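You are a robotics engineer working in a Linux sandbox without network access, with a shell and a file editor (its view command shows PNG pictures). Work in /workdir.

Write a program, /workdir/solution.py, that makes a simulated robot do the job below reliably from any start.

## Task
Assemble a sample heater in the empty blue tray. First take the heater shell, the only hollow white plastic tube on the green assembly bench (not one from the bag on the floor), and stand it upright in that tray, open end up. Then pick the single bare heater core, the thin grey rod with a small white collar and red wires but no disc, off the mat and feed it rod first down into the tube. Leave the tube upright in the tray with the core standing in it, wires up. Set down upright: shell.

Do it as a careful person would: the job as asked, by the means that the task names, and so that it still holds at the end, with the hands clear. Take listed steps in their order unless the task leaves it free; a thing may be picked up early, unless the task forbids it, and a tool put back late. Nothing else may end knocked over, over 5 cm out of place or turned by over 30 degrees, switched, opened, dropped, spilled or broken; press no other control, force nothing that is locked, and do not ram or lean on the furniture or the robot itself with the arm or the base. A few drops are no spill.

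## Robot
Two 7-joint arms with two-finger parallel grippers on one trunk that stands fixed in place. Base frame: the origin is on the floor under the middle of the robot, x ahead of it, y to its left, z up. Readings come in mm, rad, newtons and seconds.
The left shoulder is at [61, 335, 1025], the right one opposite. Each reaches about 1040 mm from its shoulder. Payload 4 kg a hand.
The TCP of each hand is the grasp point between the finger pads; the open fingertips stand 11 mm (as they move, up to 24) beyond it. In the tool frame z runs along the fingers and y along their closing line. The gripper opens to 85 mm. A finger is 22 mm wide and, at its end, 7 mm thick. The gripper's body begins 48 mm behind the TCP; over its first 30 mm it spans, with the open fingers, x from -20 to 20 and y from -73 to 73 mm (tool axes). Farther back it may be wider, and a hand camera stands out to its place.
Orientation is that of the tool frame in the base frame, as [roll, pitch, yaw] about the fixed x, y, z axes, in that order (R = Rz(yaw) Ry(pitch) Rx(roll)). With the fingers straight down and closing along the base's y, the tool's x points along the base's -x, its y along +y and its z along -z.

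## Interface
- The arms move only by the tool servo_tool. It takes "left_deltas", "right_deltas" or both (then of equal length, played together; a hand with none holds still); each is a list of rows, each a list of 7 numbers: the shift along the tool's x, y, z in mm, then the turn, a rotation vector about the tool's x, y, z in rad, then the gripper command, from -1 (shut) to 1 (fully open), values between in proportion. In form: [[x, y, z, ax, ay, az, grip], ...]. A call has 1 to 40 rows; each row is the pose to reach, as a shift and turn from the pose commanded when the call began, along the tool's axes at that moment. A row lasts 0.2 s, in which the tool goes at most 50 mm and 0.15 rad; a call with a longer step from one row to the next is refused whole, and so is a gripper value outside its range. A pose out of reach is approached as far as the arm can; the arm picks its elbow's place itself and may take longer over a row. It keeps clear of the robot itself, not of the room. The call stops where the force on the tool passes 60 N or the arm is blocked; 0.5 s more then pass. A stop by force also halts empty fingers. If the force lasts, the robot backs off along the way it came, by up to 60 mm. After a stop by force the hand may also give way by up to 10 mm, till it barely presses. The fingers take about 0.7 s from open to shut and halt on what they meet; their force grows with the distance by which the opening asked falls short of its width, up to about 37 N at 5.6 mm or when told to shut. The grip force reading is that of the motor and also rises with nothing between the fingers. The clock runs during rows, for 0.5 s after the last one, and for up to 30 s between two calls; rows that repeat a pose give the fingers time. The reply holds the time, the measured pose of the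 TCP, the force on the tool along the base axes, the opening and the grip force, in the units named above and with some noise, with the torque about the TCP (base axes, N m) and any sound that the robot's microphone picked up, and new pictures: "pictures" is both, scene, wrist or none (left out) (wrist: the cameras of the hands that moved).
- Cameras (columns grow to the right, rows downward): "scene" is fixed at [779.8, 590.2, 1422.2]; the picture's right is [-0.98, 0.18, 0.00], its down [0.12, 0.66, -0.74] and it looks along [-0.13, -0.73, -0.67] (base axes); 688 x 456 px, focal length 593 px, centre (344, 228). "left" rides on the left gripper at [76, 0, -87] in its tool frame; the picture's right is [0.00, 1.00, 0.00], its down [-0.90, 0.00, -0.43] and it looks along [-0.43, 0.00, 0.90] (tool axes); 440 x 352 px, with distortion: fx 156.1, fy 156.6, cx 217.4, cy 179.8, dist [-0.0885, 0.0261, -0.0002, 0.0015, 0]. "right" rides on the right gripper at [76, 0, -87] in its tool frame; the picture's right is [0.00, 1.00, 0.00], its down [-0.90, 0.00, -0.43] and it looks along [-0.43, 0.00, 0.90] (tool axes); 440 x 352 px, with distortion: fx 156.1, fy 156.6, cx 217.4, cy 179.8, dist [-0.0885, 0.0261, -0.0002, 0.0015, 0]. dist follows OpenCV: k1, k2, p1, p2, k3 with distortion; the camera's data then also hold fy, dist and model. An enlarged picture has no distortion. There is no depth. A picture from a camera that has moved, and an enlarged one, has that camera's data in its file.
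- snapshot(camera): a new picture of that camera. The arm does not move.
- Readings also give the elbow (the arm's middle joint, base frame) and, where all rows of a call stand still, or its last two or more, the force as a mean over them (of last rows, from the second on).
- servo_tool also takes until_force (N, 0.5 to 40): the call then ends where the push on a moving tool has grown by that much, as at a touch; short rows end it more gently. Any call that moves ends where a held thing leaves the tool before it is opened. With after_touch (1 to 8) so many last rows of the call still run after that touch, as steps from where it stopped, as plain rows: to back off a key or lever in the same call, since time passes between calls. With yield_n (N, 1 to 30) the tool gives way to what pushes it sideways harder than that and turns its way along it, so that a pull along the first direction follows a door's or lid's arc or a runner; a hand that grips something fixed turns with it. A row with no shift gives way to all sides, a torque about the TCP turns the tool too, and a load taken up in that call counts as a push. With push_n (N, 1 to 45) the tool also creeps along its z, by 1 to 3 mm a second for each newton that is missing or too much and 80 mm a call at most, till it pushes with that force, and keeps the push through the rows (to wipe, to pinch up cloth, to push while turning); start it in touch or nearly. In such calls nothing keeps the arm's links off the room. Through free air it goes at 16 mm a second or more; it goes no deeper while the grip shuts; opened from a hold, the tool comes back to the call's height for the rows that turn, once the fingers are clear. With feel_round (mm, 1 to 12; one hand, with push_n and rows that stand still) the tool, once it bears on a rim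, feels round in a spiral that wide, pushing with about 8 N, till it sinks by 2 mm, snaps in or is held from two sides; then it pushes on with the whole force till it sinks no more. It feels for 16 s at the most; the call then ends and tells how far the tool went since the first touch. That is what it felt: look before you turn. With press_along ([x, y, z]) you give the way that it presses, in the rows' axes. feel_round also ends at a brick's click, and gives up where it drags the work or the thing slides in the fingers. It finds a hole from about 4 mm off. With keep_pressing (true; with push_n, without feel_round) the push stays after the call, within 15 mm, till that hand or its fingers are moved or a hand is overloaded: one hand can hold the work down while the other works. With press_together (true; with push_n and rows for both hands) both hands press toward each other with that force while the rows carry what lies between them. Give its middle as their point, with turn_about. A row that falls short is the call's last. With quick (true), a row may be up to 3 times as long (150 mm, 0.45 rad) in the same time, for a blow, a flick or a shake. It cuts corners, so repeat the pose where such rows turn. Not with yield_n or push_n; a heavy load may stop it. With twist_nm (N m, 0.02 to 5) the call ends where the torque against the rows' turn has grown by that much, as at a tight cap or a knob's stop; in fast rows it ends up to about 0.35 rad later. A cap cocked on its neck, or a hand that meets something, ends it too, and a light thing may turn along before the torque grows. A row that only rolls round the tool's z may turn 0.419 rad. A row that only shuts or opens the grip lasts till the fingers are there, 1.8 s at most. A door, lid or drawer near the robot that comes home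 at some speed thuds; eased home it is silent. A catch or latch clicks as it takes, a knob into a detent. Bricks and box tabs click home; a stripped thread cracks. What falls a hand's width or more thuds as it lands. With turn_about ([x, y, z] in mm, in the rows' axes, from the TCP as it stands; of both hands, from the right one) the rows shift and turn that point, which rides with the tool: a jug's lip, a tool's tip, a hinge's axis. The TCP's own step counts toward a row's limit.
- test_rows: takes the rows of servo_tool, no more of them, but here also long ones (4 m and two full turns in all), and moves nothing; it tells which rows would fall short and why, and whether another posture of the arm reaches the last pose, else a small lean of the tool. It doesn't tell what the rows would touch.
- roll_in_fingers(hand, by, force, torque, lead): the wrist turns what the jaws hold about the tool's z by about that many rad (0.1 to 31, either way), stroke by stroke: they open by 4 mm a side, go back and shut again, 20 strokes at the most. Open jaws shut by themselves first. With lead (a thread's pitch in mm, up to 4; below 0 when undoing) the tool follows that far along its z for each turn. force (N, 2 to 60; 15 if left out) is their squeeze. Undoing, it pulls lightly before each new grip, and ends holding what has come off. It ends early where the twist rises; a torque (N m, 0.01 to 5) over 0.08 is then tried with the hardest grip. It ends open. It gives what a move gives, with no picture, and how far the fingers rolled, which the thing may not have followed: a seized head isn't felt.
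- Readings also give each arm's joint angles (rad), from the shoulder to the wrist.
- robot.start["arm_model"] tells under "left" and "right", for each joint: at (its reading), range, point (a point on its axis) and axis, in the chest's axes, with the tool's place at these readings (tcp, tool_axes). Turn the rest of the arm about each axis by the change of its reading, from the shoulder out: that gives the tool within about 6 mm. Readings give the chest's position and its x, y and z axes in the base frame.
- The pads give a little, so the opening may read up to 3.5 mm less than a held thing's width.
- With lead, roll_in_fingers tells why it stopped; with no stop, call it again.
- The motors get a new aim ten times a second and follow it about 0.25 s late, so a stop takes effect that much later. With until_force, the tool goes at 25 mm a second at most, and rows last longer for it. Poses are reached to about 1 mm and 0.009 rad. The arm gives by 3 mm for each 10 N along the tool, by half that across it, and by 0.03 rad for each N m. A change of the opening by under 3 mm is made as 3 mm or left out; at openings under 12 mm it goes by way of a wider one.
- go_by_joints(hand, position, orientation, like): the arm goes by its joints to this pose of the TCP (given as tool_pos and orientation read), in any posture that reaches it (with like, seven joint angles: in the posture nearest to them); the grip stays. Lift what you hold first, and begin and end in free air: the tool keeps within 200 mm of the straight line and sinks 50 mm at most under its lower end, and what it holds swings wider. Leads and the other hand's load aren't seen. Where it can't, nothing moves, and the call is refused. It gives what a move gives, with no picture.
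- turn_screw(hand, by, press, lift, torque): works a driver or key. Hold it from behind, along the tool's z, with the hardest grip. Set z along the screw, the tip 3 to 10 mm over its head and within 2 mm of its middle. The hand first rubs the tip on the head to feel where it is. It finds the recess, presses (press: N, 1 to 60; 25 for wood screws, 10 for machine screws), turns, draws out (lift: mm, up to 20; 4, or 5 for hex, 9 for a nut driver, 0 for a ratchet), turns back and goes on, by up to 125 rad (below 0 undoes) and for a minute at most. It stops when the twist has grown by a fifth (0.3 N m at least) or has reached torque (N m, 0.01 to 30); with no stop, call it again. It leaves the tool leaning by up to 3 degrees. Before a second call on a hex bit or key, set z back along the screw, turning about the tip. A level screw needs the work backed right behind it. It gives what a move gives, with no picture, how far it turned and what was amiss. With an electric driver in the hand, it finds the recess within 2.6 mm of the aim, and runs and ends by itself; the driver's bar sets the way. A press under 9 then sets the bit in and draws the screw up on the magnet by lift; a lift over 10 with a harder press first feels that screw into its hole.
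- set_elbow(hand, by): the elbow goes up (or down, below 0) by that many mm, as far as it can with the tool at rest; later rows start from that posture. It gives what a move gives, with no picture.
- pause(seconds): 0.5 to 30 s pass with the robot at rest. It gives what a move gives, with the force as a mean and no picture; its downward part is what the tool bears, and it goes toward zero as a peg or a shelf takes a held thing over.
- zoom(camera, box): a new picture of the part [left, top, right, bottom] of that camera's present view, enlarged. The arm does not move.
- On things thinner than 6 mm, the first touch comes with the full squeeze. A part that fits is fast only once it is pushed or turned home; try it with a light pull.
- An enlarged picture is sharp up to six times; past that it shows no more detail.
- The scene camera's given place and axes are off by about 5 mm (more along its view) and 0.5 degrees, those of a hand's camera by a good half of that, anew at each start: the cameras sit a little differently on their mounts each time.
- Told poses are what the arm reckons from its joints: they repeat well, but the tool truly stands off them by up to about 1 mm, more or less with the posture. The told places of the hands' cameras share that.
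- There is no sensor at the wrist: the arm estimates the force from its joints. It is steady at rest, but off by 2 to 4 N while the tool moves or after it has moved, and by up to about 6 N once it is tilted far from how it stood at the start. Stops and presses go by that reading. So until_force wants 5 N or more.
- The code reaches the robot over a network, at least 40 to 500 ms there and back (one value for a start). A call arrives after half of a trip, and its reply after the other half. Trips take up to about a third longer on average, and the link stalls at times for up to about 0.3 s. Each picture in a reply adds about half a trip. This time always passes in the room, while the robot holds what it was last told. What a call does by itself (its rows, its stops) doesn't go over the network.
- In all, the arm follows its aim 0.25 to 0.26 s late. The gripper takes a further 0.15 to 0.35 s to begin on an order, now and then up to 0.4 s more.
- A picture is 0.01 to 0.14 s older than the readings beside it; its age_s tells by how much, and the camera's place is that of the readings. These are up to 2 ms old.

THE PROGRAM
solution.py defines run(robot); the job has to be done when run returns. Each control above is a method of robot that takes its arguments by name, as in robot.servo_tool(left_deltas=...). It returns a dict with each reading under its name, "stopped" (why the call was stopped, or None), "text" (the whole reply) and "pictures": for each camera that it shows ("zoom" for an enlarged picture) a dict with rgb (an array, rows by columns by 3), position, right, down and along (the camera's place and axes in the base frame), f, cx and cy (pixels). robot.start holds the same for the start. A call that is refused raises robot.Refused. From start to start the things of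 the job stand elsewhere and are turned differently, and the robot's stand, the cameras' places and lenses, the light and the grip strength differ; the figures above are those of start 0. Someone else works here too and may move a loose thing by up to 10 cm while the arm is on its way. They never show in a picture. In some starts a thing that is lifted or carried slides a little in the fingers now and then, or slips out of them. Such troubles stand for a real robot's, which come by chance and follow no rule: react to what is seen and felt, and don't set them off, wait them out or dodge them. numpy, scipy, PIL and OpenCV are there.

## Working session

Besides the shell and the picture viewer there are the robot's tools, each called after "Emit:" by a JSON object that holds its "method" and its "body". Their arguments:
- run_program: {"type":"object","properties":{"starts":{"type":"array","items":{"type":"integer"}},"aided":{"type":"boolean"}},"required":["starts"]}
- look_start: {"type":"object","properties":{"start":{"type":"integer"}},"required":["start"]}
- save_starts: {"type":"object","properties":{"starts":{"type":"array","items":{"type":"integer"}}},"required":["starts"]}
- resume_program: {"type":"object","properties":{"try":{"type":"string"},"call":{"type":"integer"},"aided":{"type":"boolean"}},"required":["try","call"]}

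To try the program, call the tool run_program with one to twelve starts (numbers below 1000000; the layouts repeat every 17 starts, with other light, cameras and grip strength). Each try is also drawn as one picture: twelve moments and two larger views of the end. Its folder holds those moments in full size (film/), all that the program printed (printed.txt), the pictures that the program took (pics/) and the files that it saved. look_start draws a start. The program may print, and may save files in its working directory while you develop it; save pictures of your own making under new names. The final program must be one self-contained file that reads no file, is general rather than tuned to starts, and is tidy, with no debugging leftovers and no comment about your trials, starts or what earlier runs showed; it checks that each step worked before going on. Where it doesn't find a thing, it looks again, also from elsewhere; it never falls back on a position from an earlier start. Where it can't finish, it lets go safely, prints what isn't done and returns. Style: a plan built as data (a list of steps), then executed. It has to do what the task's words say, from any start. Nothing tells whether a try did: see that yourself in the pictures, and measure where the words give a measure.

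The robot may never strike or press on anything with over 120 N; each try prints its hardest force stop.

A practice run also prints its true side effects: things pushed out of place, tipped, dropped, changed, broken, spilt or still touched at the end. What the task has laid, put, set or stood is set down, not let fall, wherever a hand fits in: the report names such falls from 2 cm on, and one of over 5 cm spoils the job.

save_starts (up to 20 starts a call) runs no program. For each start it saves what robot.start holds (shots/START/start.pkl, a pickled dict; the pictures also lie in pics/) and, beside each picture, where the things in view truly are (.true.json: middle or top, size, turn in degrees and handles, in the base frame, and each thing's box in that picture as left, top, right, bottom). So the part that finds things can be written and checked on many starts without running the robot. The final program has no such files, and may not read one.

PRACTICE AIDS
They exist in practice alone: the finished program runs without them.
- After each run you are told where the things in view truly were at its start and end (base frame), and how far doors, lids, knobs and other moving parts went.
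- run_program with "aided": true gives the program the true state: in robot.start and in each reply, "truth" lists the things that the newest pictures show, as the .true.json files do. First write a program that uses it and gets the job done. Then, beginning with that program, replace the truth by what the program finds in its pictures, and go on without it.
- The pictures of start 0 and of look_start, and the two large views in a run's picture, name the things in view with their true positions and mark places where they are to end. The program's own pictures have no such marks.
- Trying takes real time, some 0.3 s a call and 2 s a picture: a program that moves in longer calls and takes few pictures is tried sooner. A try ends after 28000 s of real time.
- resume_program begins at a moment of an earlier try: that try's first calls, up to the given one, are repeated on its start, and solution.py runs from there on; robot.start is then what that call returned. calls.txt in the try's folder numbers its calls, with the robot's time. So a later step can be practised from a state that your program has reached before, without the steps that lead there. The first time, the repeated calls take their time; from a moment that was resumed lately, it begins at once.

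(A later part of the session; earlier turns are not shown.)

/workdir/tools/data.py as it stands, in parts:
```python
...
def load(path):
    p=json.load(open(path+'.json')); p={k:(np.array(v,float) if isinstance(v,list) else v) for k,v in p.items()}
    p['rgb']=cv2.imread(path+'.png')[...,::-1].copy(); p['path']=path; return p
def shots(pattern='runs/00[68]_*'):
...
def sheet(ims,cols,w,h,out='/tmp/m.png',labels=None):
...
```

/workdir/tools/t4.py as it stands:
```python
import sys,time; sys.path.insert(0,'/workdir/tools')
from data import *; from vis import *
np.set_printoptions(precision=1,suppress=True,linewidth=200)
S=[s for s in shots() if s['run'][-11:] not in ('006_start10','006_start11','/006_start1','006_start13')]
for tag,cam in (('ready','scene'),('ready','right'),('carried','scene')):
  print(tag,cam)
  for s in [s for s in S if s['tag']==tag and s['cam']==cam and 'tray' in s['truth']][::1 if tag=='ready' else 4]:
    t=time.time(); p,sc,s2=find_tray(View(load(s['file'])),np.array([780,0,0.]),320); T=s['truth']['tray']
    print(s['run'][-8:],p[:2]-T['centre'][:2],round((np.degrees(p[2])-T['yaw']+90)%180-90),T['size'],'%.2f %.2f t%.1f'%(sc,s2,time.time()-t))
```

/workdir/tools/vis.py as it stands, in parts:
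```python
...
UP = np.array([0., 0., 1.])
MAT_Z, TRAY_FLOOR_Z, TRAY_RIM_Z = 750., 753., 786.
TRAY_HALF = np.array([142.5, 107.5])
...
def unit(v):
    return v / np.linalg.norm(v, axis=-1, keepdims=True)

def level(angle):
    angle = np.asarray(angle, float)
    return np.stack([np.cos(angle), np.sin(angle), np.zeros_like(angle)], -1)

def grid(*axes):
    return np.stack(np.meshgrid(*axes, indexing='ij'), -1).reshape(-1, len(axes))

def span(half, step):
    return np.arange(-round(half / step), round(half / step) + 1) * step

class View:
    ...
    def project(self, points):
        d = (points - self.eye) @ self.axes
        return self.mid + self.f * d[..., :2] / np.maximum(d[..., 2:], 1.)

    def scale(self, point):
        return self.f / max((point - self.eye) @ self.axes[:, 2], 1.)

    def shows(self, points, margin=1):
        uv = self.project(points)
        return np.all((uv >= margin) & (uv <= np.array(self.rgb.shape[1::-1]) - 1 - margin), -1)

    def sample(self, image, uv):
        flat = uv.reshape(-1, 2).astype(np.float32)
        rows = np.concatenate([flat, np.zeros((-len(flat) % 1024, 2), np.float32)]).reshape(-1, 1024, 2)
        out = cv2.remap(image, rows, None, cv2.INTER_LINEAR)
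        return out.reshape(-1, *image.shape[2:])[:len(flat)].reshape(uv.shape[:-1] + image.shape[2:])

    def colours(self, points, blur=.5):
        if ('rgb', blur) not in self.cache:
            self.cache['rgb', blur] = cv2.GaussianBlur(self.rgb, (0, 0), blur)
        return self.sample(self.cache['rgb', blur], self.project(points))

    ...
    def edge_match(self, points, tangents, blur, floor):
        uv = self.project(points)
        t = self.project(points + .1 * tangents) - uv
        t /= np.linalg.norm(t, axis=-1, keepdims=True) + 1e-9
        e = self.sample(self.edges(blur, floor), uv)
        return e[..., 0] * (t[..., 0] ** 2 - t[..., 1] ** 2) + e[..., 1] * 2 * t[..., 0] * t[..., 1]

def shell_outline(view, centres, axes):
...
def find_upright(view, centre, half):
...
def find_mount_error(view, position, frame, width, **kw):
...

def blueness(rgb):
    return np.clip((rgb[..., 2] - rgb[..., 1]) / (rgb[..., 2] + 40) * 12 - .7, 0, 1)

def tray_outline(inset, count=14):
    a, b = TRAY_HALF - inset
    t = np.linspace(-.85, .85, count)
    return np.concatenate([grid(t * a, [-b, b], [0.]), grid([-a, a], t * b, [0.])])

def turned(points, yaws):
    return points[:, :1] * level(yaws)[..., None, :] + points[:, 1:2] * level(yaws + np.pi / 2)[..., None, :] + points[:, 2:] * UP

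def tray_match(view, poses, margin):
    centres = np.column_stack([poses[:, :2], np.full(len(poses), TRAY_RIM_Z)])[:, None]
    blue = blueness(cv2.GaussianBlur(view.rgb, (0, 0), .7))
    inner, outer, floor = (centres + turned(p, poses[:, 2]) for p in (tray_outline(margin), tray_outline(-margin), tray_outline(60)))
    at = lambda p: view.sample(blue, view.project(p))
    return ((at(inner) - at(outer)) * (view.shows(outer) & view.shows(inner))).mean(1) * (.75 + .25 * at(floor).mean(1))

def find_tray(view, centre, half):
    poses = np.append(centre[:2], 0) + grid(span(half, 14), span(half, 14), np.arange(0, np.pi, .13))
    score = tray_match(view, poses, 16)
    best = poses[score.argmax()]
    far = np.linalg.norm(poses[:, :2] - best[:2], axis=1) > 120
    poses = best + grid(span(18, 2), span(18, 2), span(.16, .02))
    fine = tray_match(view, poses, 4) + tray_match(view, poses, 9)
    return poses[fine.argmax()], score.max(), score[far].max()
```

```bash
cd /workdir; python3 - <<'E'
import re
s=open('tools/vis.py').read()
s=s[:s.index('def blueness')]
s+='''
def blueness(rgb):
    return np.clip((rgb[..., 2] - rgb[..., 1]) / (rgb[..., 2] + 40) * 12 - .7, 0, 1)

def tray_outline(poses, inset):
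    a, b = TRAY_HALF - inset
    t = np.linspace(-.8, .8, 10)
    local = np.concatenate([grid(t * a, [-b, b]), grid([-a, a], t * b)])
    along, across = level(poses[:, 2:]), level(poses[:, 2:] + np.pi / 2)
    centres = np.insert(poses[:, None, :2], 2, TRAY_RIM_Z, axis=2)
    return centres + local[:, :1] * along + local[:, 1:] * across, np.where(np.arange(40)[:, None] < 20, along, across)

def find_tray(view, centre, half, rim=11):
    blue = blueness(cv2.GaussianBlur(view.rgb, (0, 0), .7))
    def match(poses, margin):
        rings = [tray_outline(poses, inset)[0] for inset in (margin, -margin, 60)]
        inner, outer, floor = (view.sample(blue, view.project(ring)) for ring in rings)
        return ((inner - outer) * view.shows(rings[1])).mean(1) * (.75 + .25 * floor.mean(1))
    poses = np.append(centre[:2], 0) + grid(span(half, 20), span(half, 20), np.arange(0, np.pi, .157))
    score = match(poses, 24)
    best = poses[score.argmax()]
    far = np.linalg.norm(poses[:, :2] - best[:2], axis=1) > 120
    poses = best + grid(span(36, 3), span(36, 3), span(.24, .024))
    fine = match(poses, 6) + sum(view.edge_match(*tray_outline(poses, inset), 1., 25.).mean(1) for inset in (0, rim))
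    return poses[fine.argmax()], score.max(), score[far].max()

def soft(x, floor):
    return x / (np.abs(x) + floor)

def redness(rgb):
    return rgb[..., 0] - (rgb[..., 1] + rgb[..., 2]) / 2

def core_match(view, collars, axes, slack):
    """How well rod, wire and collar show at these poses, and how much a disc does."""
    px = view.scale(collars.mean(0))
    blur = round(max(.5, slack * px), 1)
    side = unit(np.cross(axes, view.eye - collars))[:, None]
    gap = 1.5 + 1.6 * blur / px
    def at(along, across):
        local = grid(along, across)
        return view.colours(collars[:, None] + local[:, :1] * axes[:, None] + local[:, 1:] * side, blur)
    def ridge(along):
        mid = at(along, [0.])
        a, b = mid - at(along, [-gap]), mid - at(along, [gap])
        return (2 * (a * b).sum(-1) / ((a * a).sum(-1) + (b * b).sum(-1) + 500)).clip(0).mean(1)
    def red(along):
        return soft(redness(at(along, [0.])) - np.maximum(redness(at(along, [-gap])), redness(at(along, [gap]))), 12).mean(1)
    white = lambda along, across: at(along, across).min(-1)
    collar = white([-2., 2.], [-1.5, 1.5]).mean(1)
    around = white([-4.5 - gap, 0., 4.5 + gap], [-4.5 - gap, 4.5 + gap]).mean(1)
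    return dict(rod=ridge(np.linspace(8, 43, 10)), wire=red(np.linspace(-8, -25, 7)), collar=soft(collar - around, 25),
                past=ridge([47., 49.]), )
'''
open('tools/vis.py','w').write(s)
E
sed -i 's/^for tag,cam in.*/for tag,cam in (("ready","scene"),("ready","right")):/' tools/t4.py; python3 tools/t4.py
python3 - <<'E'
import json
for s in (0,3,7):
    T=json.load(open(f'/workdir/shots/{s}/pics/000_scene.true.json'))
    T=T if isinstance(T,list) else T.get('things',T)
    for t in T:
        if any(k in t['name'] for k in ('bag','tub','core','tray')): print(s,t['name'],t['centre'],t['size'],t['yaw'])
E
```

```text
ready scene
_start10 [ 5. -6.] 90 [215.0, 285.0, 36.0] 0.70 0.24 t0.8
start100 [-10.  -7.] 90 [215.0, 285.0, 36.0] 0.82 0.26 t0.7
start101 [ 2. -4.] -90 [215.0, 285.0, 36.0] 0.72 0.24 t0.7
start102 [ 3. -4.] -89 [215.0, 285.0, 36.0] 0.75 0.27 t0.7
start103 [-7. 10.] 90 [215.0, 285.0, 36.0] 1.00 0.34 t0.7
start104 [11. -2.] 89 [215.0, 285.0, 36.0] 0.88 0.28 t0.7
start105 [13.  5.] -90 [215.0, 285.0, 36.0] 0.87 0.29 t0.8
start106 [-2. -5.] -90 [215.0, 285.0, 36.0] 1.00 0.31 t0.7
start107 [-2.  2.] 90 [215.0, 285.0, 36.0] 1.00 0.31 t0.7
_start11 [-5.  3.] -88 [215.0, 285.0, 36.0] 0.87 0.26 t0.7
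ready right
_start10 [  2. -11.] 90 [215.0, 285.0, 36.0] 0.98 0.30 t0.7
start100 [1. 5.] -89 [215.0, 285.0, 36.0] 0.75 0.28 t0.7
start101 [  2. -13.] -90 [215.0, 285.0, 36.0] 0.70 0.32 t0.7
start102 [-3. -9.] -89 [215.0, 285.0, 36.0] 0.82 0.34 t0.7
start103 [ 2. -6.] 89 [215.0, 285.0, 36.0] 0.61 0.27 t0.7
start104 [ -9. -24.] -89 [215.0, 285.0, 36.0] 0.80 0.33 t0.7
start105 [ -2. -11.] -90 [215.0, 285.0, 36.0] 0.82 0.25 t0.7
start106 [-2. -4.] 90 [215.0, 285.0, 36.0] 0.80 0.26 t0.6
start107 [ 0. -6.] -89 [215.0, 285.0, 36.0] 0.79 0.25 t0.7
_start11 [-6. -5.] -90 [215.0, 285.0, 36.0] 0.80 0.24 t0.7
0 spare tray [760.0, 130.0, 768.0] [215.0, 285.0, 36.0] -90.0
0 wired heater core [720.0, -138.0, 753.0] [6.0, 6.0, 74.0] 0.0
3 spare tray [716.0, 95.0, 768.0] [215.0, 285.0, 36.0] -12.0
3 wired heater core [720.0, -138.0, 753.0] [6.0, 6.0, 74.0] 0.0
7 spare tray [757.0, 6.0, 768.0] [215.0, 285.0, 36.0] 91.0
7 wired heater core [720.0, -188.0, 753.0] [6.0, 6.0, 74.0] 0.0
```

```bash
cd /workdir; cat > /tmp/a.py <<'E'
import sys; sys.path.insert(0,'tools')
from data import *
S=[s for s in shots() if s['tag']=='ready' and s['cam']=='right'][:6]
sheet([cv2.resize(load(s['file'])['rgb'],None,fx=1.5,fy=1.5,interpolation=cv2.INTER_CUBIC) for s in S],3,660,528,labels=[s['run'] for s in S])
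E
python3 /tmp/a.py
```

```text
(no output)
```

View /tmp/m.png

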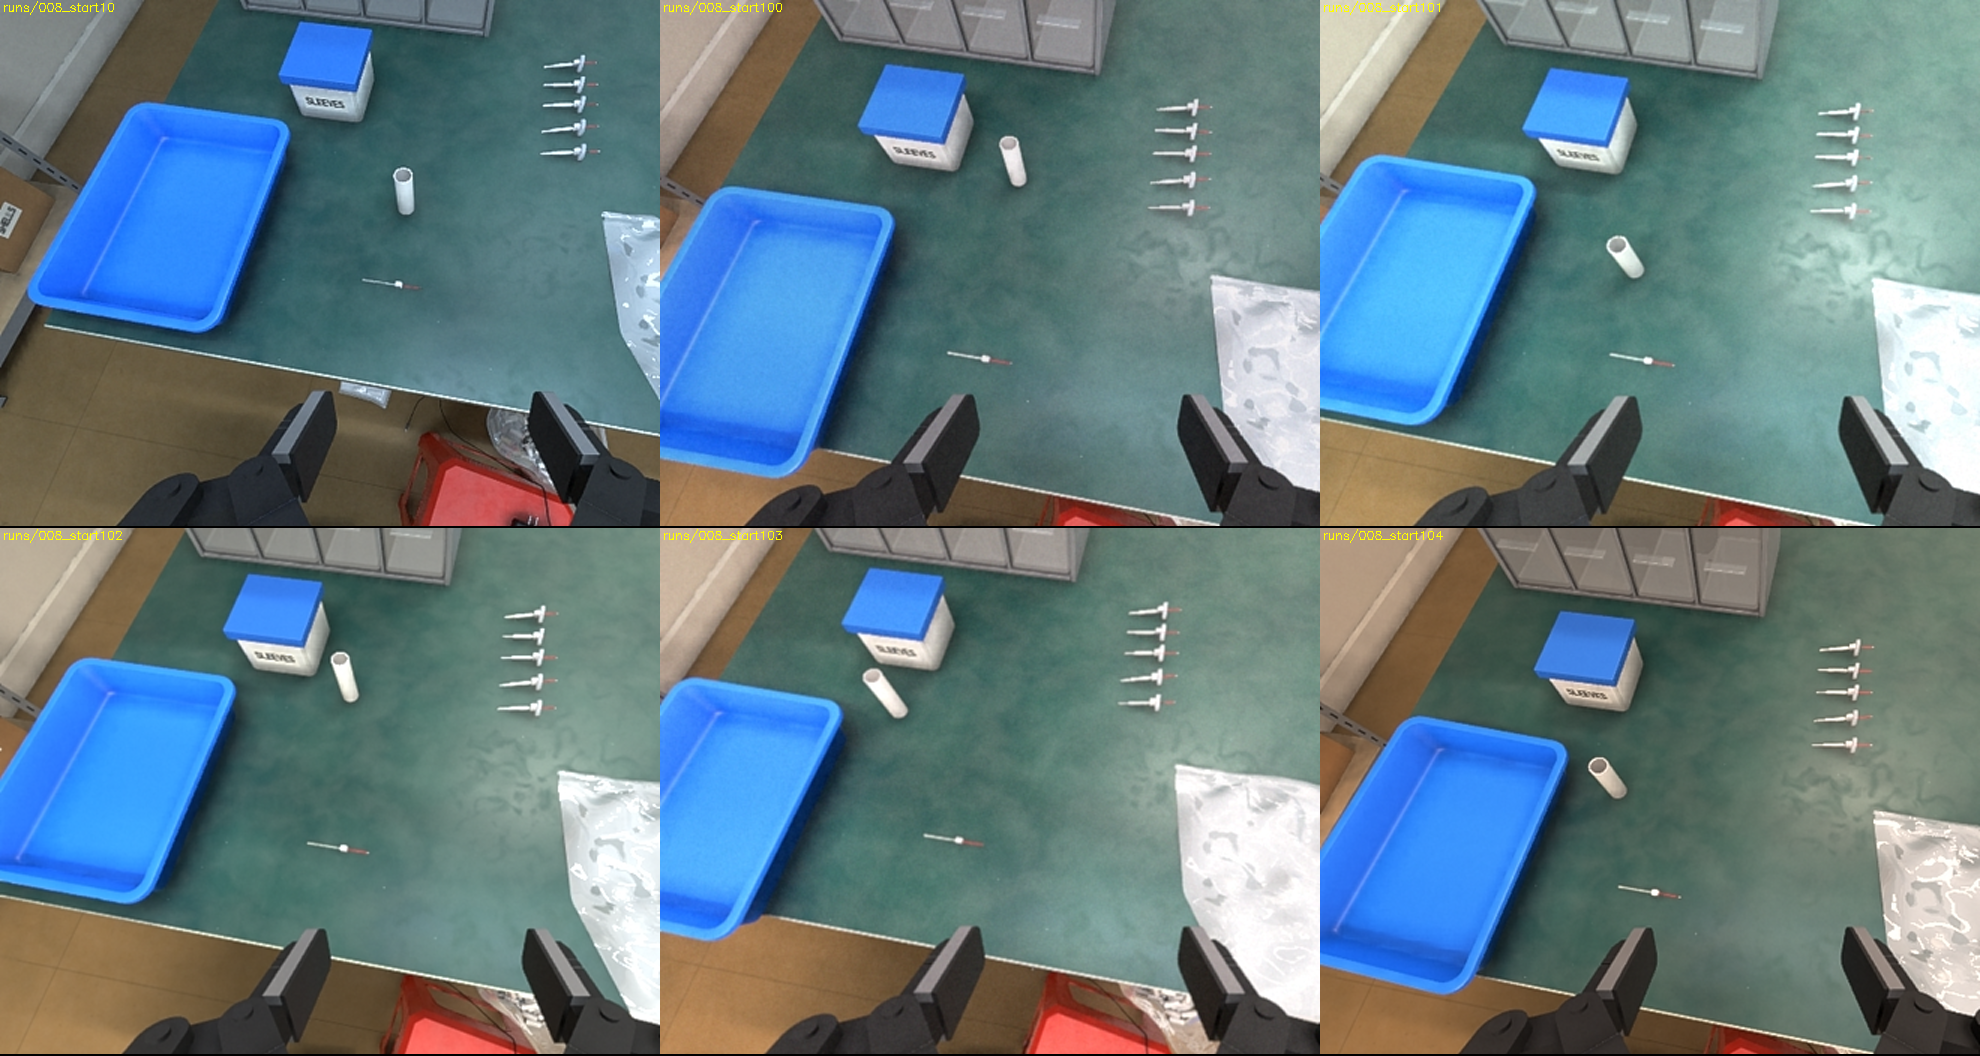

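```bash
cd /workdir; python3 - <<'E'
s=open('tools/vis.py').read()
s=s[:s.index('def soft(')]
s+='''def soft(x, floor):
    return x / (np.abs(x) + floor)

def core_marks(view, collars, axes, slack):
    px = view.scale(collars.mean(0))
    blur = round(max(.5, slack * px), 1)
    side = unit(np.cross(axes, view.eye - collars))[:, None]
    gap = 1.5 + 1.6 * blur / px

    def at(along, across):
        local = grid(along, across)
        return view.colours(collars[:, None] + local[:, :1] * axes[:, None] + local[:, 1:] * side, blur)

    def line(along):
        middle = at(along, [0.])
        a, b = middle - at(along, [-gap]), middle - at(along, [gap])
        contrast = (2 * (a * b).sum(-1) / ((a * a).sum(-1) + (b * b).sum(-1) + 600)).clip(0)
        return contrast.mean(1), middle[..., 0] - middle[..., 1]

    rod, rod_red = line(np.linspace(7, 43, 10))
    wire, wire_red = line(np.linspace(-7, -25, 7))
    red = soft(wire_red - np.median(rod_red, 1, keepdims=True), 12).mean(1)
    white = at([-2.3, 2.3], [-2., 2.]).min(-1).mean(1)
    collar = soft(white - at([-4.5 - gap, 4.5 + gap], [-1 - gap, 1 + gap]).min(-1).mean(1), 25)
    bare = soft(white - at(np.linspace(-9, 9, 9), [-4 - gap, 4 + gap]).min(-1).reshape(-1, 9, 2).mean(2).max(1), 25)
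    return np.stack([rod, wire, red, collar, bare]).clip(0)

def blend(marks):
    return .6 * marks.mean(0) + .4 * marks.min(0)

def white_spots(view, centre, half, count):
    offsets = span(half, 1.5)
    points = centre + grid(offsets, offsets, [0.])
    white = view.colours(points).min(-1).reshape(len(offsets), -1)
    spot = cv2.GaussianBlur(white, (0, 0), 1.3) - cv2.medianBlur(white.astype(np.uint8), 15)
    spot *= view.shows(points, 4).reshape(spot.shape)
    peaks = np.flatnonzero((spot == cv2.dilate(spot, np.ones((7, 7)))) & (spot > 5))
    return points[peaks[np.argsort(-spot.ravel()[peaks])[:count]]]

def find_lying_core(view, centre, half):
    found = []
    for spot in white_spots(view, centre, half, 60):
        poses = np.append(spot, 0) + grid(span(1.5, 1.5), span(1.5, 1.5), [0.], np.arange(0, 2 * np.pi, .06))
        score = blend(core_marks(view, poses[:, :3], level(poses[:, 3]), .9))
        found.append((score.max(), poses[score.argmax()]))
    found.sort(key=lambda f: -f[0])
    out = []
    for _, pose in found[:5]:
        poses = pose + grid(span(2.4, .4), span(2.4, .4), [0.], span(.09, .01))
        marks = core_marks(view, poses[:, :3], level(poses[:, 3]), .5)
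        weight = np.exp((blend(marks) - blend(marks).max()) / .01)
        out.append((blend(marks).max(), weight @ poses / weight.sum(), marks[:, weight.argmax()]))
    return sorted(out, key=lambda f: -f[0])
'''
open('tools/vis.py','w').write(s)
E
cat > tools/t5.py <<'E'
import sys,time; sys.path.insert(0,'/workdir/tools')
from data import *; from vis import *
np.set_printoptions(precision=2,suppress=True,linewidth=200)
S=[s for s in shots() if s['run'][-11:] not in ('006_start10','006_start11','/006_start1','006_start13')]
cal={}
for s in S:
    if s['tag']=='pre' and s['run'] not in cal:
        R=np.array(s['R']); cal[s['run']]=R.T@find_mount_error(View(load(s['file'])),np.array(s['p']),R,s['w'])[0]
pickle.dump(cal,open('/tmp/cal.pkl','wb'))
for tag,cam,half in (('ready','right',300),('core0','scene',60),('over','right',100),('hover','right',20)):
  print(tag,cam)
  for s in [s for s in S if s['tag']==tag and s['cam']==cam and 'core' in s['truth']][-10:]:
    c=np.array(s['truth']['core']['centre'],float)+[0,-8,.3]; R=np.array(s['R'])
    t=time.time(); F=find_lying_core(View(load(s['file']),R@cal[s['run']] if cam=='right' else 0),np.array([820,-120,753.3]) if half==300 else c,half)
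    sc,p,m=F[0]; o=[f for f in F if np.linalg.norm(f[1][:2]-p[:2])>20]
    print(s['run'][-8:],p[:2]-c[:2],'%.1f'%(np.degrees(p[3])-90),'%.2f'%sc,m,'| %.2f'%o[0][0] if o else '',o[0][2] if o else '',o[0][1][:2].round() if o else '','t%.1f'%(time.time()-t))
E
python3 tools/t5.py
```

```text
ready right
_start10 [-1.08 -0.44] 0.2 0.71 [0.86 0.65 0.71 0.75 0.76] | 0.61 [0.49 0.89 0.57 0.73 0.72] [1037. -369.] t0.6
start100 [-0.33  1.61] 0.2 0.79 [0.96 0.74 0.75 0.83 0.83] | 0.66 [0.87 0.87 0.58 0.62 0.63] [ 552. -284.] t0.6
start101 [ 0.67 -0.27] 0.1 0.83 [0.97 0.8  0.8  0.84 0.84] | 0.69 [0.91 0.71 0.65 0.66 0.67] [ 553. -278.] t0.6
start102 [ 0.86 -2.04] 0.3 0.82 [0.95 0.8  0.79 0.85 0.85] | 0.66 [0.59 0.88 0.59 0.74 0.76] [1081. -321.] t0.5
start103 [ 0.58 -2.23] 0.0 0.81 [0.94 0.77 0.78 0.83 0.83] | 0.64 [0.89 0.66 0.56 0.65 0.67] [602.  -2.] t0.6
start104 [-1.94 -1.83] 0.4 0.80 [0.94 0.76 0.75 0.85 0.85] | 0.63 [0.71 0.6  0.59 0.67 0.71] [ 985. -327.] t0.8
start105 [-0.32  0.64] 0.7 0.79 [0.97 0.81 0.73 0.84 0.84] | 0.65 [0.66 0.75 0.6  0.73 0.7 ] [1121. -320.] t0.7
start106 [-0.2  -0.87] 0.2 0.79 [0.95 0.73 0.79 0.84 0.85] | 0.67 [0.93 0.81 0.6  0.63 0.6 ] [ 552. -315.] t0.5
start107 [-0.47 -0.46] 0.3 0.77 [0.92 0.73 0.74 0.8  0.8 ] | 0.59 [0.91 0.74 0.51 0.53 0.54] [601. -37.] t0.5
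_start11 [-1.99 -1.24] 0.2 0.76 [0.97 0.68 0.74 0.83 0.83] | 0.62 [0.95 0.56 0.58 0.71 0.54] [1062. -385.] t0.5
core0 scene
_start10 [  3.63 -10.03] -0.0 0.86 [0.9  0.92 0.87 0.85 0.84] | 0.32 [0.06 0.91 0.36 0.58 0.57] [ 776. -165.] t0.1
start100 [-11.29 -10.33] -0.4 0.86 [0.94 0.96 0.86 0.84 0.83] | 0.42 [0.29 0.46 0.59 0.6  0.61] [ 660. -122.] t0.2
start101 [ 3.74 -6.26] 0.1 0.86 [0.94 0.94 0.89 0.84 0.83] | 0.35 [0.02 0.92 0.54 0.69 0.68] [ 672. -113.] t0.1
start102 [ 3.33 -6.56] -0.0 0.84 [0.9  0.91 0.88 0.82 0.8 ] | 0.39 [0.33 0.45 0.41 0.56 0.39] [ 722. -128.] t0.2
start103 [-5.69 10.9 ] 0.3 0.81 [0.87 0.8  0.89 0.81 0.78] | 0.34 [0.02 0.84 0.56 0.7  0.64] [713. -48.] t0.1
start104 [ 9.96 -6.5 ] -0.2 0.79 [0.82 0.77 0.87 0.81 0.77] | 0.32 [0.05 0.77 0.46 0.65 0.61] [ 678. -116.] t0.2
start105 [14.92  6.48] 0.3 0.77 [0.77 0.79 0.85 0.79 0.74] | 0.31 [0.01 0.68 0.64 0.63 0.55] [733. -98.] t0.3
start106 [-3.18 -9.59] -0.1 0.87 [0.94 0.96 0.86 0.84 0.83] | 0.44 [0.41 0.43 0.47 0.53 0.45] [ 666. -182.] t0.2
start107 [-2.75  6.27] -0.1 0.86 [0.91 0.91 0.9  0.85 0.84] | 0.46 [0.37 0.8  0.58 0.55 0.35] [ 717. -116.] t0.2
_start11 [-5.57  0.99] -0.7 0.75 [0.76 0.81 0.86 0.77 0.71] | 0.25 [0.02 0.66 0.2  0.63 0.51] [ 663. -154.] t0.2
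over right
_start10 [-0.63 -0.97] -0.1 0.87 [0.98 0.88 0.87 0.85 0.85] | 0.36 [0.12 0.42 0.72 0.72 0.62] [ 809. -183.] t0.5
start100 [-0.91 -0.7 ] 0.4 0.87 [0.99 0.9  0.86 0.86 0.85] | 0.38 [0.09 0.96 0.73 0.59 0.51] [ 669. -110.] t0.5
start101 [-0.46  0.42] 0.2 0.89 [0.99 0.95 0.87 0.86 0.86] | 0.48 [0.39 0.68 0.69 0.53 0.42] [ 669. -121.] t0.5
start102 [0.63 1.41] -0.0 0.88 [0.98 0.93 0.86 0.86 0.86] | 0.48 [0.39 0.7  0.7  0.5  0.4 ] [ 720. -120.] t0.5
start103 [ 0.28 -1.5 ] -0.1 0.88 [0.99 0.92 0.85 0.86 0.85] | 0.40 [0.14 0.96 0.69 0.57 0.51] [720. -62.] t0.5
start104 [1.  0.1] 0.2 0.88 [0.99 0.95 0.86 0.86 0.85] | 0.46 [0.34 0.82 0.72 0.46 0.34] [ 670. -120.] t0.5
start105 [-1.11  0.62] 0.5 0.88 [0.98 0.93 0.86 0.86 0.86] | 0.37 [0.14 0.46 0.7  0.73 0.6 ] [ 758. -134.] t0.5
start106 [0.11 2.  ] 0.1 0.89 [0.98 0.95 0.88 0.87 0.86] | 0.37 [0.03 0.95 0.66 0.68 0.66] [ 669. -156.] t0.5
start107 [ 0.1  -0.77] 0.0 0.88 [0.99 0.94 0.85 0.86 0.85] | 0.35 [0.02 0.95 0.61 0.67 0.65] [ 719. -110.] t0.5
_start11 [-1.27  1.18] 0.4 0.87 [0.97 0.91 0.85 0.86 0.85] | 0.46 [0.38 0.66 0.61 0.49 0.42] [ 668. -171.] t0.4
hover right
_start10 [-1.64  0.82] 0.2 0.83 [0.95 0.82 0.87 0.81 0.81] | 0.14 [0.16 0.15 0.71 0.18 0.  ] [ 783. -181.] t0.1
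start100 [-0.8  -0.52] 0.3 0.85 [0.96 0.83 0.85 0.83 0.82] | 0.52 [0.47 0.62 0.68 0.55 0.47] [ 668. -126.] t0.2
start101 [-0.64  0.72] 0.2 0.87 [0.97 0.92 0.88 0.84 0.83] | 0.51 [0.46 0.72 0.69 0.52 0.43] [ 669. -125.] t0.2
start102 [0.35 1.24] -0.0 0.84 [0.98 0.88 0.87 0.81 0.8 ] | 0.49 [0.39 0.81 0.71 0.49 0.39] [ 720. -124.] t0.2
start103 [ 0.2  -1.49] -0.1 0.83 [0.97 0.81 0.84 0.81 0.8 ] | 0.48 [0.41 0.51 0.66 0.57 0.51] [720. -74.] t0.2
start104 [-0.04  0.61] 0.2 0.82 [0.96 0.92 0.87 0.78 0.77] | 0.42 [0.38 0.4  0.73 0.42 0.37] [ 670. -124.] t0.1
start105 [-1.49  0.94] 0.3 0.81 [0.98 0.86 0.86 0.78 0.76] | 0.50 [0.44 0.67 0.72 0.53 0.41] [ 717. -125.] t0.1
start106 [-0.17  1.88] 0.2 0.84 [0.97 0.92 0.87 0.8  0.8 ]    t0.2
start107 [-0.01 -0.26] 0.0 0.81 [0.96 0.88 0.85 0.78 0.76] | 0.46 [0.35 0.86 0.66 0.43 0.35] [ 719. -124.] t0.1
_start11 [-0.89  2.07] 0.3 0.82 [0.97 0.86 0.86 0.79 0.78]    t0.1
```

```bash
cd /workdir; python3 - <<'E'
s=open('tools/vis.py').read()
a=s.index("    white = at([-2.3"); b=s.index("    return np.stack([rod, wire")
s=s[:a]+'''    white = at([-2., 2.], [-2., 2.]).min(-1)
    collar = soft(white - at([-4.5 - gap, 4.5 + gap], [-1 - gap, 1 + gap]).min(-1), 20).min(1)
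    beside = at(span(12, 1.), [-6.7, 6.7]).min(-1).reshape(len(collars), -1, 2).min(2)
    ground = np.median(beside, 1)
    bare = 1 - 1.5 * (beside.max(1) - ground) / np.maximum(white.mean(1) - ground, 5)
'''+s[b:]
s+='''
def find_held_core(view, collar, axis, across):
    """Shift and tilt, along `across`, of a core that hangs near the given pose."""
    best = np.zeros(3)
    for ranges, slack in (((span(12, .8), span(.5, .025), span(12, 4)), .7), ((span(1.2, .15), span(.04, .005), span(3, 1.5)), .4)):
        poses = best + grid(*ranges)
        axes = unit(axis + poses[:, 1:2] * across)
        collars = collar + poses[:, :1] * across + poses[:, 2:] * axes
        marks = core_marks(view, collars, axes, slack)[:3]
        score = blend(marks)
        weight = np.exp((score - score.max()) / .005)
        best = poses[score.argmax()]
    return weight @ poses / weight.sum(), score.max(), marks[:, score.argmax()]
'''
open('tools/vis.py','w').write(s)
E
python3 tools/t5.py | head -22
cat > tools/t6.py <<'E'
import sys,time; sys.path.insert(0,'/workdir/tools')
from data import *; from vis import *
np.set_printoptions(precision=2,suppress=True,linewidth=200)
S=[s for s in shots('runs/008*')]
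cal=pickle.load(open('/tmp/cal.pkl','rb')); ims=[]
a=np.radians(55); grip=np.array([-11,0,24.3])+3.2*np.array([np.sin(a),0,-np.cos(a)])
for r in sorted({s['run'] for s in S}):
    get=lambda tag,cam:[s for s in S if s['run']==r and s['tag']==tag and s['cam']==cam][0]
    s=get('above','right'); R=np.array(s['R']); c=np.array(s['p'])+R@grip; h=unit(np.cross(R[:,1],UP)); y=R[:,1]
    vr=View(load(s['file']),R@cal[r]); T=s['truth']; sh,sc,_=find_upright(vr,np.array(T['shell']['centre']),15)
    l=get('above','left'); vl=View(load(l['file'])); sl,scl,_=find_upright(vl,sh,15); vl=View(load(l['file']),sh-sl)
    t=time.time(); A,sa,ma=find_held_core(vl,c,-UP,h); ax=unit(-UP+A[1]*h); c2=c+A[0]*h+A[2]*ax
    B,sb,mb=find_held_core(vr,c2,ax,y); ax2=unit(ax+B[1]*y); c3=c2+B[0]*y+B[2]*ax
    T=l['truth']; d=np.array(T['core']['centre'])-T['shell']['centre']; e=c3+8*ax2-sh
    print(r[-8:],'shell %.2f %.2f'%(sc,scl),A,ma,B,mb,'true',np.array([d@h,d@y,d[2]]),T['core']['tilt'],'est',np.array([e@h,e@y,e[2]]),'%.1f t%.1f'%(np.degrees(np.arccos(-ax2[2])),time.time()-t))
    for v in (vl,vr):
        im=cv2.resize(v.rgb.astype(np.uint8),None,fx=2,fy=2,interpolation=cv2.INTER_CUBIC)
        for k in (-29,0,45): cv2.circle(im,tuple(np.round(v.project(c3+k*ax2)*2+.5).astype(int)),4,(255,255,0))
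        ims.append(im[:,290:590])
sheet(ims,10,200,470)
E
python3 tools/t6.py
```

```text
ready right
_start10 [-1.03 -0.38] 0.1 0.73 [0.86 0.65 0.71 0.7  0.94] | 0.64 [0.49 0.83 0.6  0.77 0.98] [1037. -369.] t0.8
start100 [-0.31  1.78] 0.2 0.81 [0.96 0.74 0.75 0.84 0.98] | 0.67 [0.92 0.82 0.55 0.55 0.96] [ 552. -228.] t0.8
start101 [ 0.68 -0.03] 0.1 0.85 [0.97 0.8  0.8  0.84 0.96] | 0.71 [0.91 0.71 0.65 0.65 0.89] [ 553. -278.] t0.8
start102 [ 0.86 -1.88] 0.3 0.84 [0.97 0.8  0.78 0.85 0.96] | 0.68 [0.57 0.88 0.57 0.8  0.94] [1081. -321.] t0.8
start103 [ 0.58 -1.92] -0.0 0.82 [0.94 0.77 0.78 0.82 0.98] | 0.67 [0.68 0.86 0.57 0.68 0.95] [602.  -2.] t0.8
start104 [-1.92 -1.63] 0.3 0.82 [0.94 0.76 0.75 0.87 0.98] | 0.62 [0.87 0.94 0.46 0.47 0.87] [550. -45.] t0.8
start105 [-0.25  0.86] 0.6 0.81 [0.96 0.81 0.73 0.82 0.99] | 0.65 [0.57 0.86 0.55 0.66 0.93] [1037. -317.] t0.8
start106 [-0.21 -0.66] 0.2 0.81 [0.95 0.73 0.79 0.87 0.96] | 0.67 [0.92 0.82 0.56 0.56 0.89] [ 552. -329.] t0.8
start107 [-0.45 -0.35] 0.3 0.78 [0.92 0.73 0.74 0.77 0.95] | 0.62 [0.9  0.92 0.44 0.54 0.93] [601. -47.] t0.8
_start11 [-1.98 -0.9 ] 0.2 0.78 [0.97 0.68 0.74 0.85 0.97] | 0.63 [0.9  0.71 0.52 0.56 0.83] [ 550. -283.] t0.9
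core0 scene
_start10 [  3.49 -10.19] 0.0 0.89 [0.9  0.93 0.88 0.86 0.97] | 0.27 [0.   0.94 0.36 0.02 0.91] [ 773. -166.] t0.2
start100 [-11.32 -10.6 ] -0.3 0.89 [0.9  0.96 0.86 0.86 0.93] | 0.33 [0.12 0.97 0.68 0.   0.96] [ 660. -122.] t0.3
start101 [ 3.64 -6.27] 0.1 0.89 [0.94 0.91 0.87 0.86 0.97] | 0.28 [0.01 0.95 0.55 0.   0.85] [ 672. -113.] t0.2
start102 [ 3.13 -6.83] -0.0 0.85 [0.85 0.89 0.86 0.82 0.92] | 0.28 [0.19 0.82 0.47 0.   0.85] [ 725. -125.] t0.3
start103 [-5.7  10.83] 0.3 0.83 [0.87 0.8  0.89 0.8  0.95] | 0.27 [0.01 0.83 0.58 0.   0.87] [713. -48.] t0.1
start104 [ 9.81 -6.89] -0.2 0.79 [0.82 0.77 0.87 0.75 0.92] | 0.28 [0.05 0.74 0.47 0.14 0.73] [ 678. -118.] t0.4
start105 [14.54  6.01] 0.3 0.71 [0.68 0.68 0.79 0.67 0.91] | 0.27 [0.05 0.68 0.36 0.08 0.89] [ 733. -102.] t0.4
start106 [-3.12 -9.94] -0.2 0.87 [0.93 0.96 0.86 0.82 0.97] | 0.32 [0.31 0.9  0.57 0.   0.87] [ 667. -177.] t0.3
start107 [-2.86  6.41] -0.1 0.89 [0.91 0.91 0.9  0.86 0.95] | 0.30 [0.37 0.85 0.57 0.   0.72] [ 718. -115.] t0.3
_start11 [-5.99  0.26] -0.6 0.70 [0.71 0.73 0.82 0.62 0.88] | 0.26 [0.02 0.52 0.71 0.18 0.69] [ 668. -134.] t0.3
_start10 shell 0.90 0.64 [ 6.12  0.03 -2.79] [0.87 0.83 0.64] [ 3.76 -0.11  9.7 ] [0.58 0.58 0.8 ] true [ 1.87 -0.8  71.  ] 2 est [ 4.64  3.71 65.81] 6.7 t0.4
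start100 shell 0.94 0.66 [4.03 0.01 1.06] [0.91 0.86 0.72] [-5.34  0.12  6.86] [0.54 0.57 0.76] true [ 1.34  0.56 72.  ] 1 est [ 2.8  -3.03 64.18] 7.1 t0.3
start101 shell 0.95 0.77 [ 6.18  0.04 -2.21] [0.94 0.92 0.71] [-2.8   0.04  5.22] [0.82 0.82 0.74] true [ 4.03  1.24 70.  ] 3 est [ 5.86 -0.74 67.93] 3.2 t0.3
start102 shell 0.94 0.72 [ 2.88  0.02 -0.07] [0.81 0.85 0.7 ] [ 3.72 -0.1   5.48] [0.66 0.54 0.68] true [ 0.42  0.81 71.  ] 1 est [ 1.65  3.2  65.99] 5.6 t0.3
start103 shell 0.93 0.75 [ 3.95 -0.   -1.45] [0.83 0.9  0.78] [-5.37  0.11  6.85] [0.53 0.54 0.7 ] true [ 0.5   1.19 71.  ] 0 est [ 1.88 -2.32 66.24] 6.5 t0.3
start104 shell 0.93 0.72 [5.45 0.01 1.66] [0.87 0.89 0.75] [ 0.53  0.01 -1.15] [0.92 0.94 0.83] true [ 1.8  -0.97 72.  ] 1 est [ 3.11  0.76 70.99] 0.7 t0.3
start105 shell 0.94 0.72 [ 4.23  0.01 -5.  ] [0.77 0.76 0.77] [ 3.03 -0.12  9.28] [0.56 0.53 0.71] true [ 0.    0.21 72.  ] 1 est [ 1.98  4.36 67.13] 6.7 t0.3
start106 shell 0.93 0.71 [3.44 0.01 1.49] [0.73 0.68 0.66] [ 1.19 -0.01  1.  ] [0.82 0.95 0.82] true [ 0.91 -0.63 72.  ] 1 est [ 2.78 -0.05 69.19] 0.6 t0.3
start107 shell 0.91 0.71 [ 3.03 -0.01 -2.12] [0.77 0.85 0.71] [ 1.6  -0.04  1.8 ] [0.69 0.85 0.68] true [-1.33 -0.5  73.  ] 1 est [ 0.31  0.65 72.1 ] 2.1 t0.3
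_start11 shell 0.92 0.68 [3.41 0.   1.48] [0.78 0.64 0.66] [ 4.38 -0.12  4.01] [0.59 0.57 0.7 ] true [ 2.24  0.15 72.  ] 1 est [ 3.64  2.96 66.61] 6.9 t0.3
```

View /tmp/m.png

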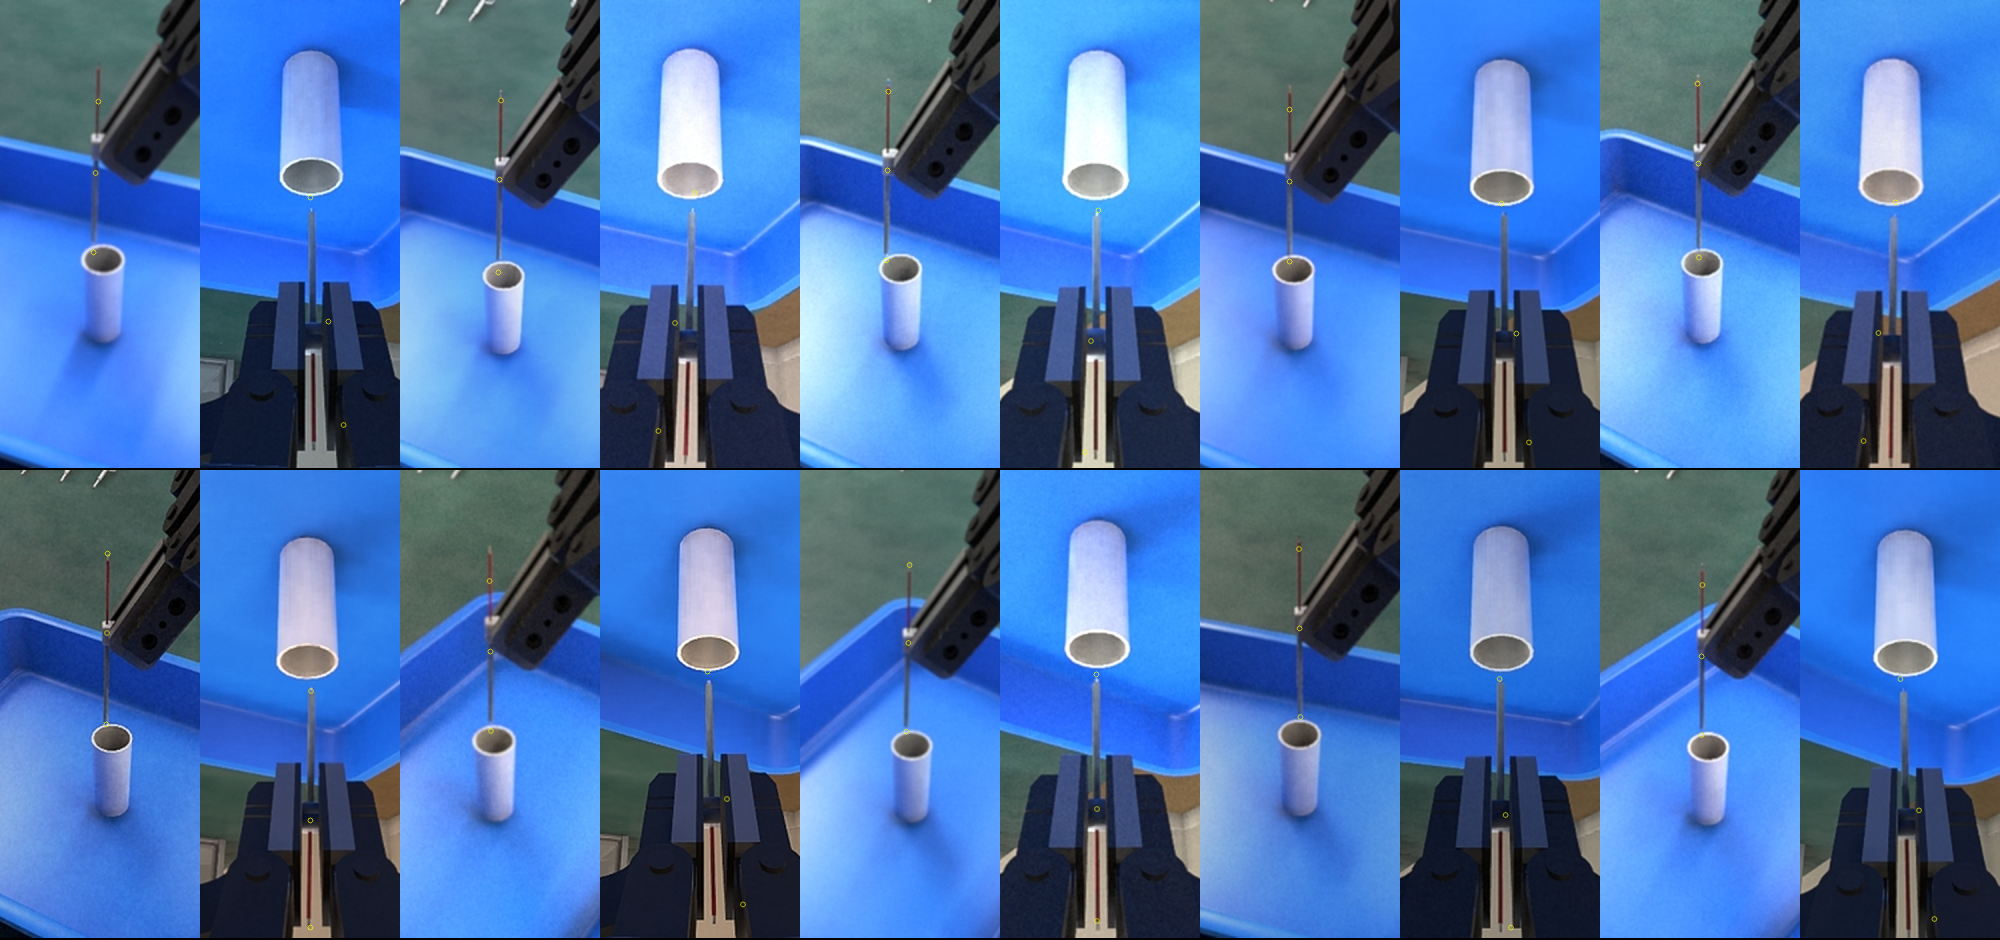

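```bash
cd /workdir; cat > tools/t7.py <<'E'
import sys,time; sys.path.insert(0,'/workdir/tools')
from data import *; from vis import *
np.set_printoptions(precision=2,suppress=True,linewidth=200)
S=[s for s in shots('runs/008*')]; ims=[]
for r in sorted({s['run'] for s in S})[:6]:
    get=lambda tag,cam:[s for s in S if s['run']==r and s['tag']==tag and s['cam']==cam][0]
    l=get('above','left'); T=l['truth']; sh=np.array(T['shell']['centre'],float); vl=View(load(l['file'])); sl,scl,_=find_upright(vl,sh,15); vl=View(load(l['file']),sh-sl)
    K=6; im=cv2.resize(vl.rgb.astype(np.uint8),None,fx=K,fy=K,interpolation=cv2.INTER_CUBIC)
    P=lambda p:tuple(np.round(vl.project(p)*K+(K-1)/2).astype(int))
    for p in shell_outline(vl,sh[None],UP[None])[0][0]: cv2.circle(im,P(p),2,(255,0,0),-1)
    cv2.circle(im,P(np.array(T['core']['centre'],float)),4,(255,255,0),-1); print(T['core'],sh-sl)
    u,v=P(sh+[0,0,45]); ims.append(im[max(0,v-750):v+600,u-200:u+200])
sheet(ims,6,300,1012)
E
python3 tools/t7.py
```

```text
{'name': 'wired heater core', 'centre': [811.0, 81.0, 849.0], 'size': [6.0, 6.0, 74.0], 'yaw': 111.0, 'tilt': 2, 'foot_top_z': [812.0, 886.0]} [-1.    8.75  0.  ]
{'name': 'wired heater core', 'centre': [672.0, 87.0, 850.0], 'size': [6.0, 6.0, 74.0], 'yaw': 116.0, 'tilt': 1, 'foot_top_z': [813.0, 887.0]} [ 2.75 -1.25  0.  ]
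{'name': 'wired heater core', 'centre': [713.0, 133.0, 848.0], 'size': [6.0, 6.0, 74.0], 'yaw': 117.0, 'tilt': 3, 'foot_top_z': [812.0, 885.0]} [-1.    1.25  0.  ]
{'name': 'wired heater core', 'centre': [758.0, 130.0, 849.0], 'size': [6.0, 6.0, 74.0], 'yaw': 115.0, 'tilt': 1, 'foot_top_z': [812.0, 886.0]} [-3.75  0.    0.  ]
{'name': 'wired heater core', 'centre': [715.0, 181.0, 849.0], 'size': [6.0, 6.0, 74.0], 'yaw': 120.0, 'tilt': 0, 'foot_top_z': [813.0, 886.0]} [-2.5   5.75  0.  ]
{'name': 'wired heater core', 'centre': [684.0, 96.0, 850.0], 'size': [6.0, 6.0, 74.0], 'yaw': 116.0, 'tilt': 1, 'foot_top_z': [813.0, 887.0]} [3.75 5.   0.  ]
```

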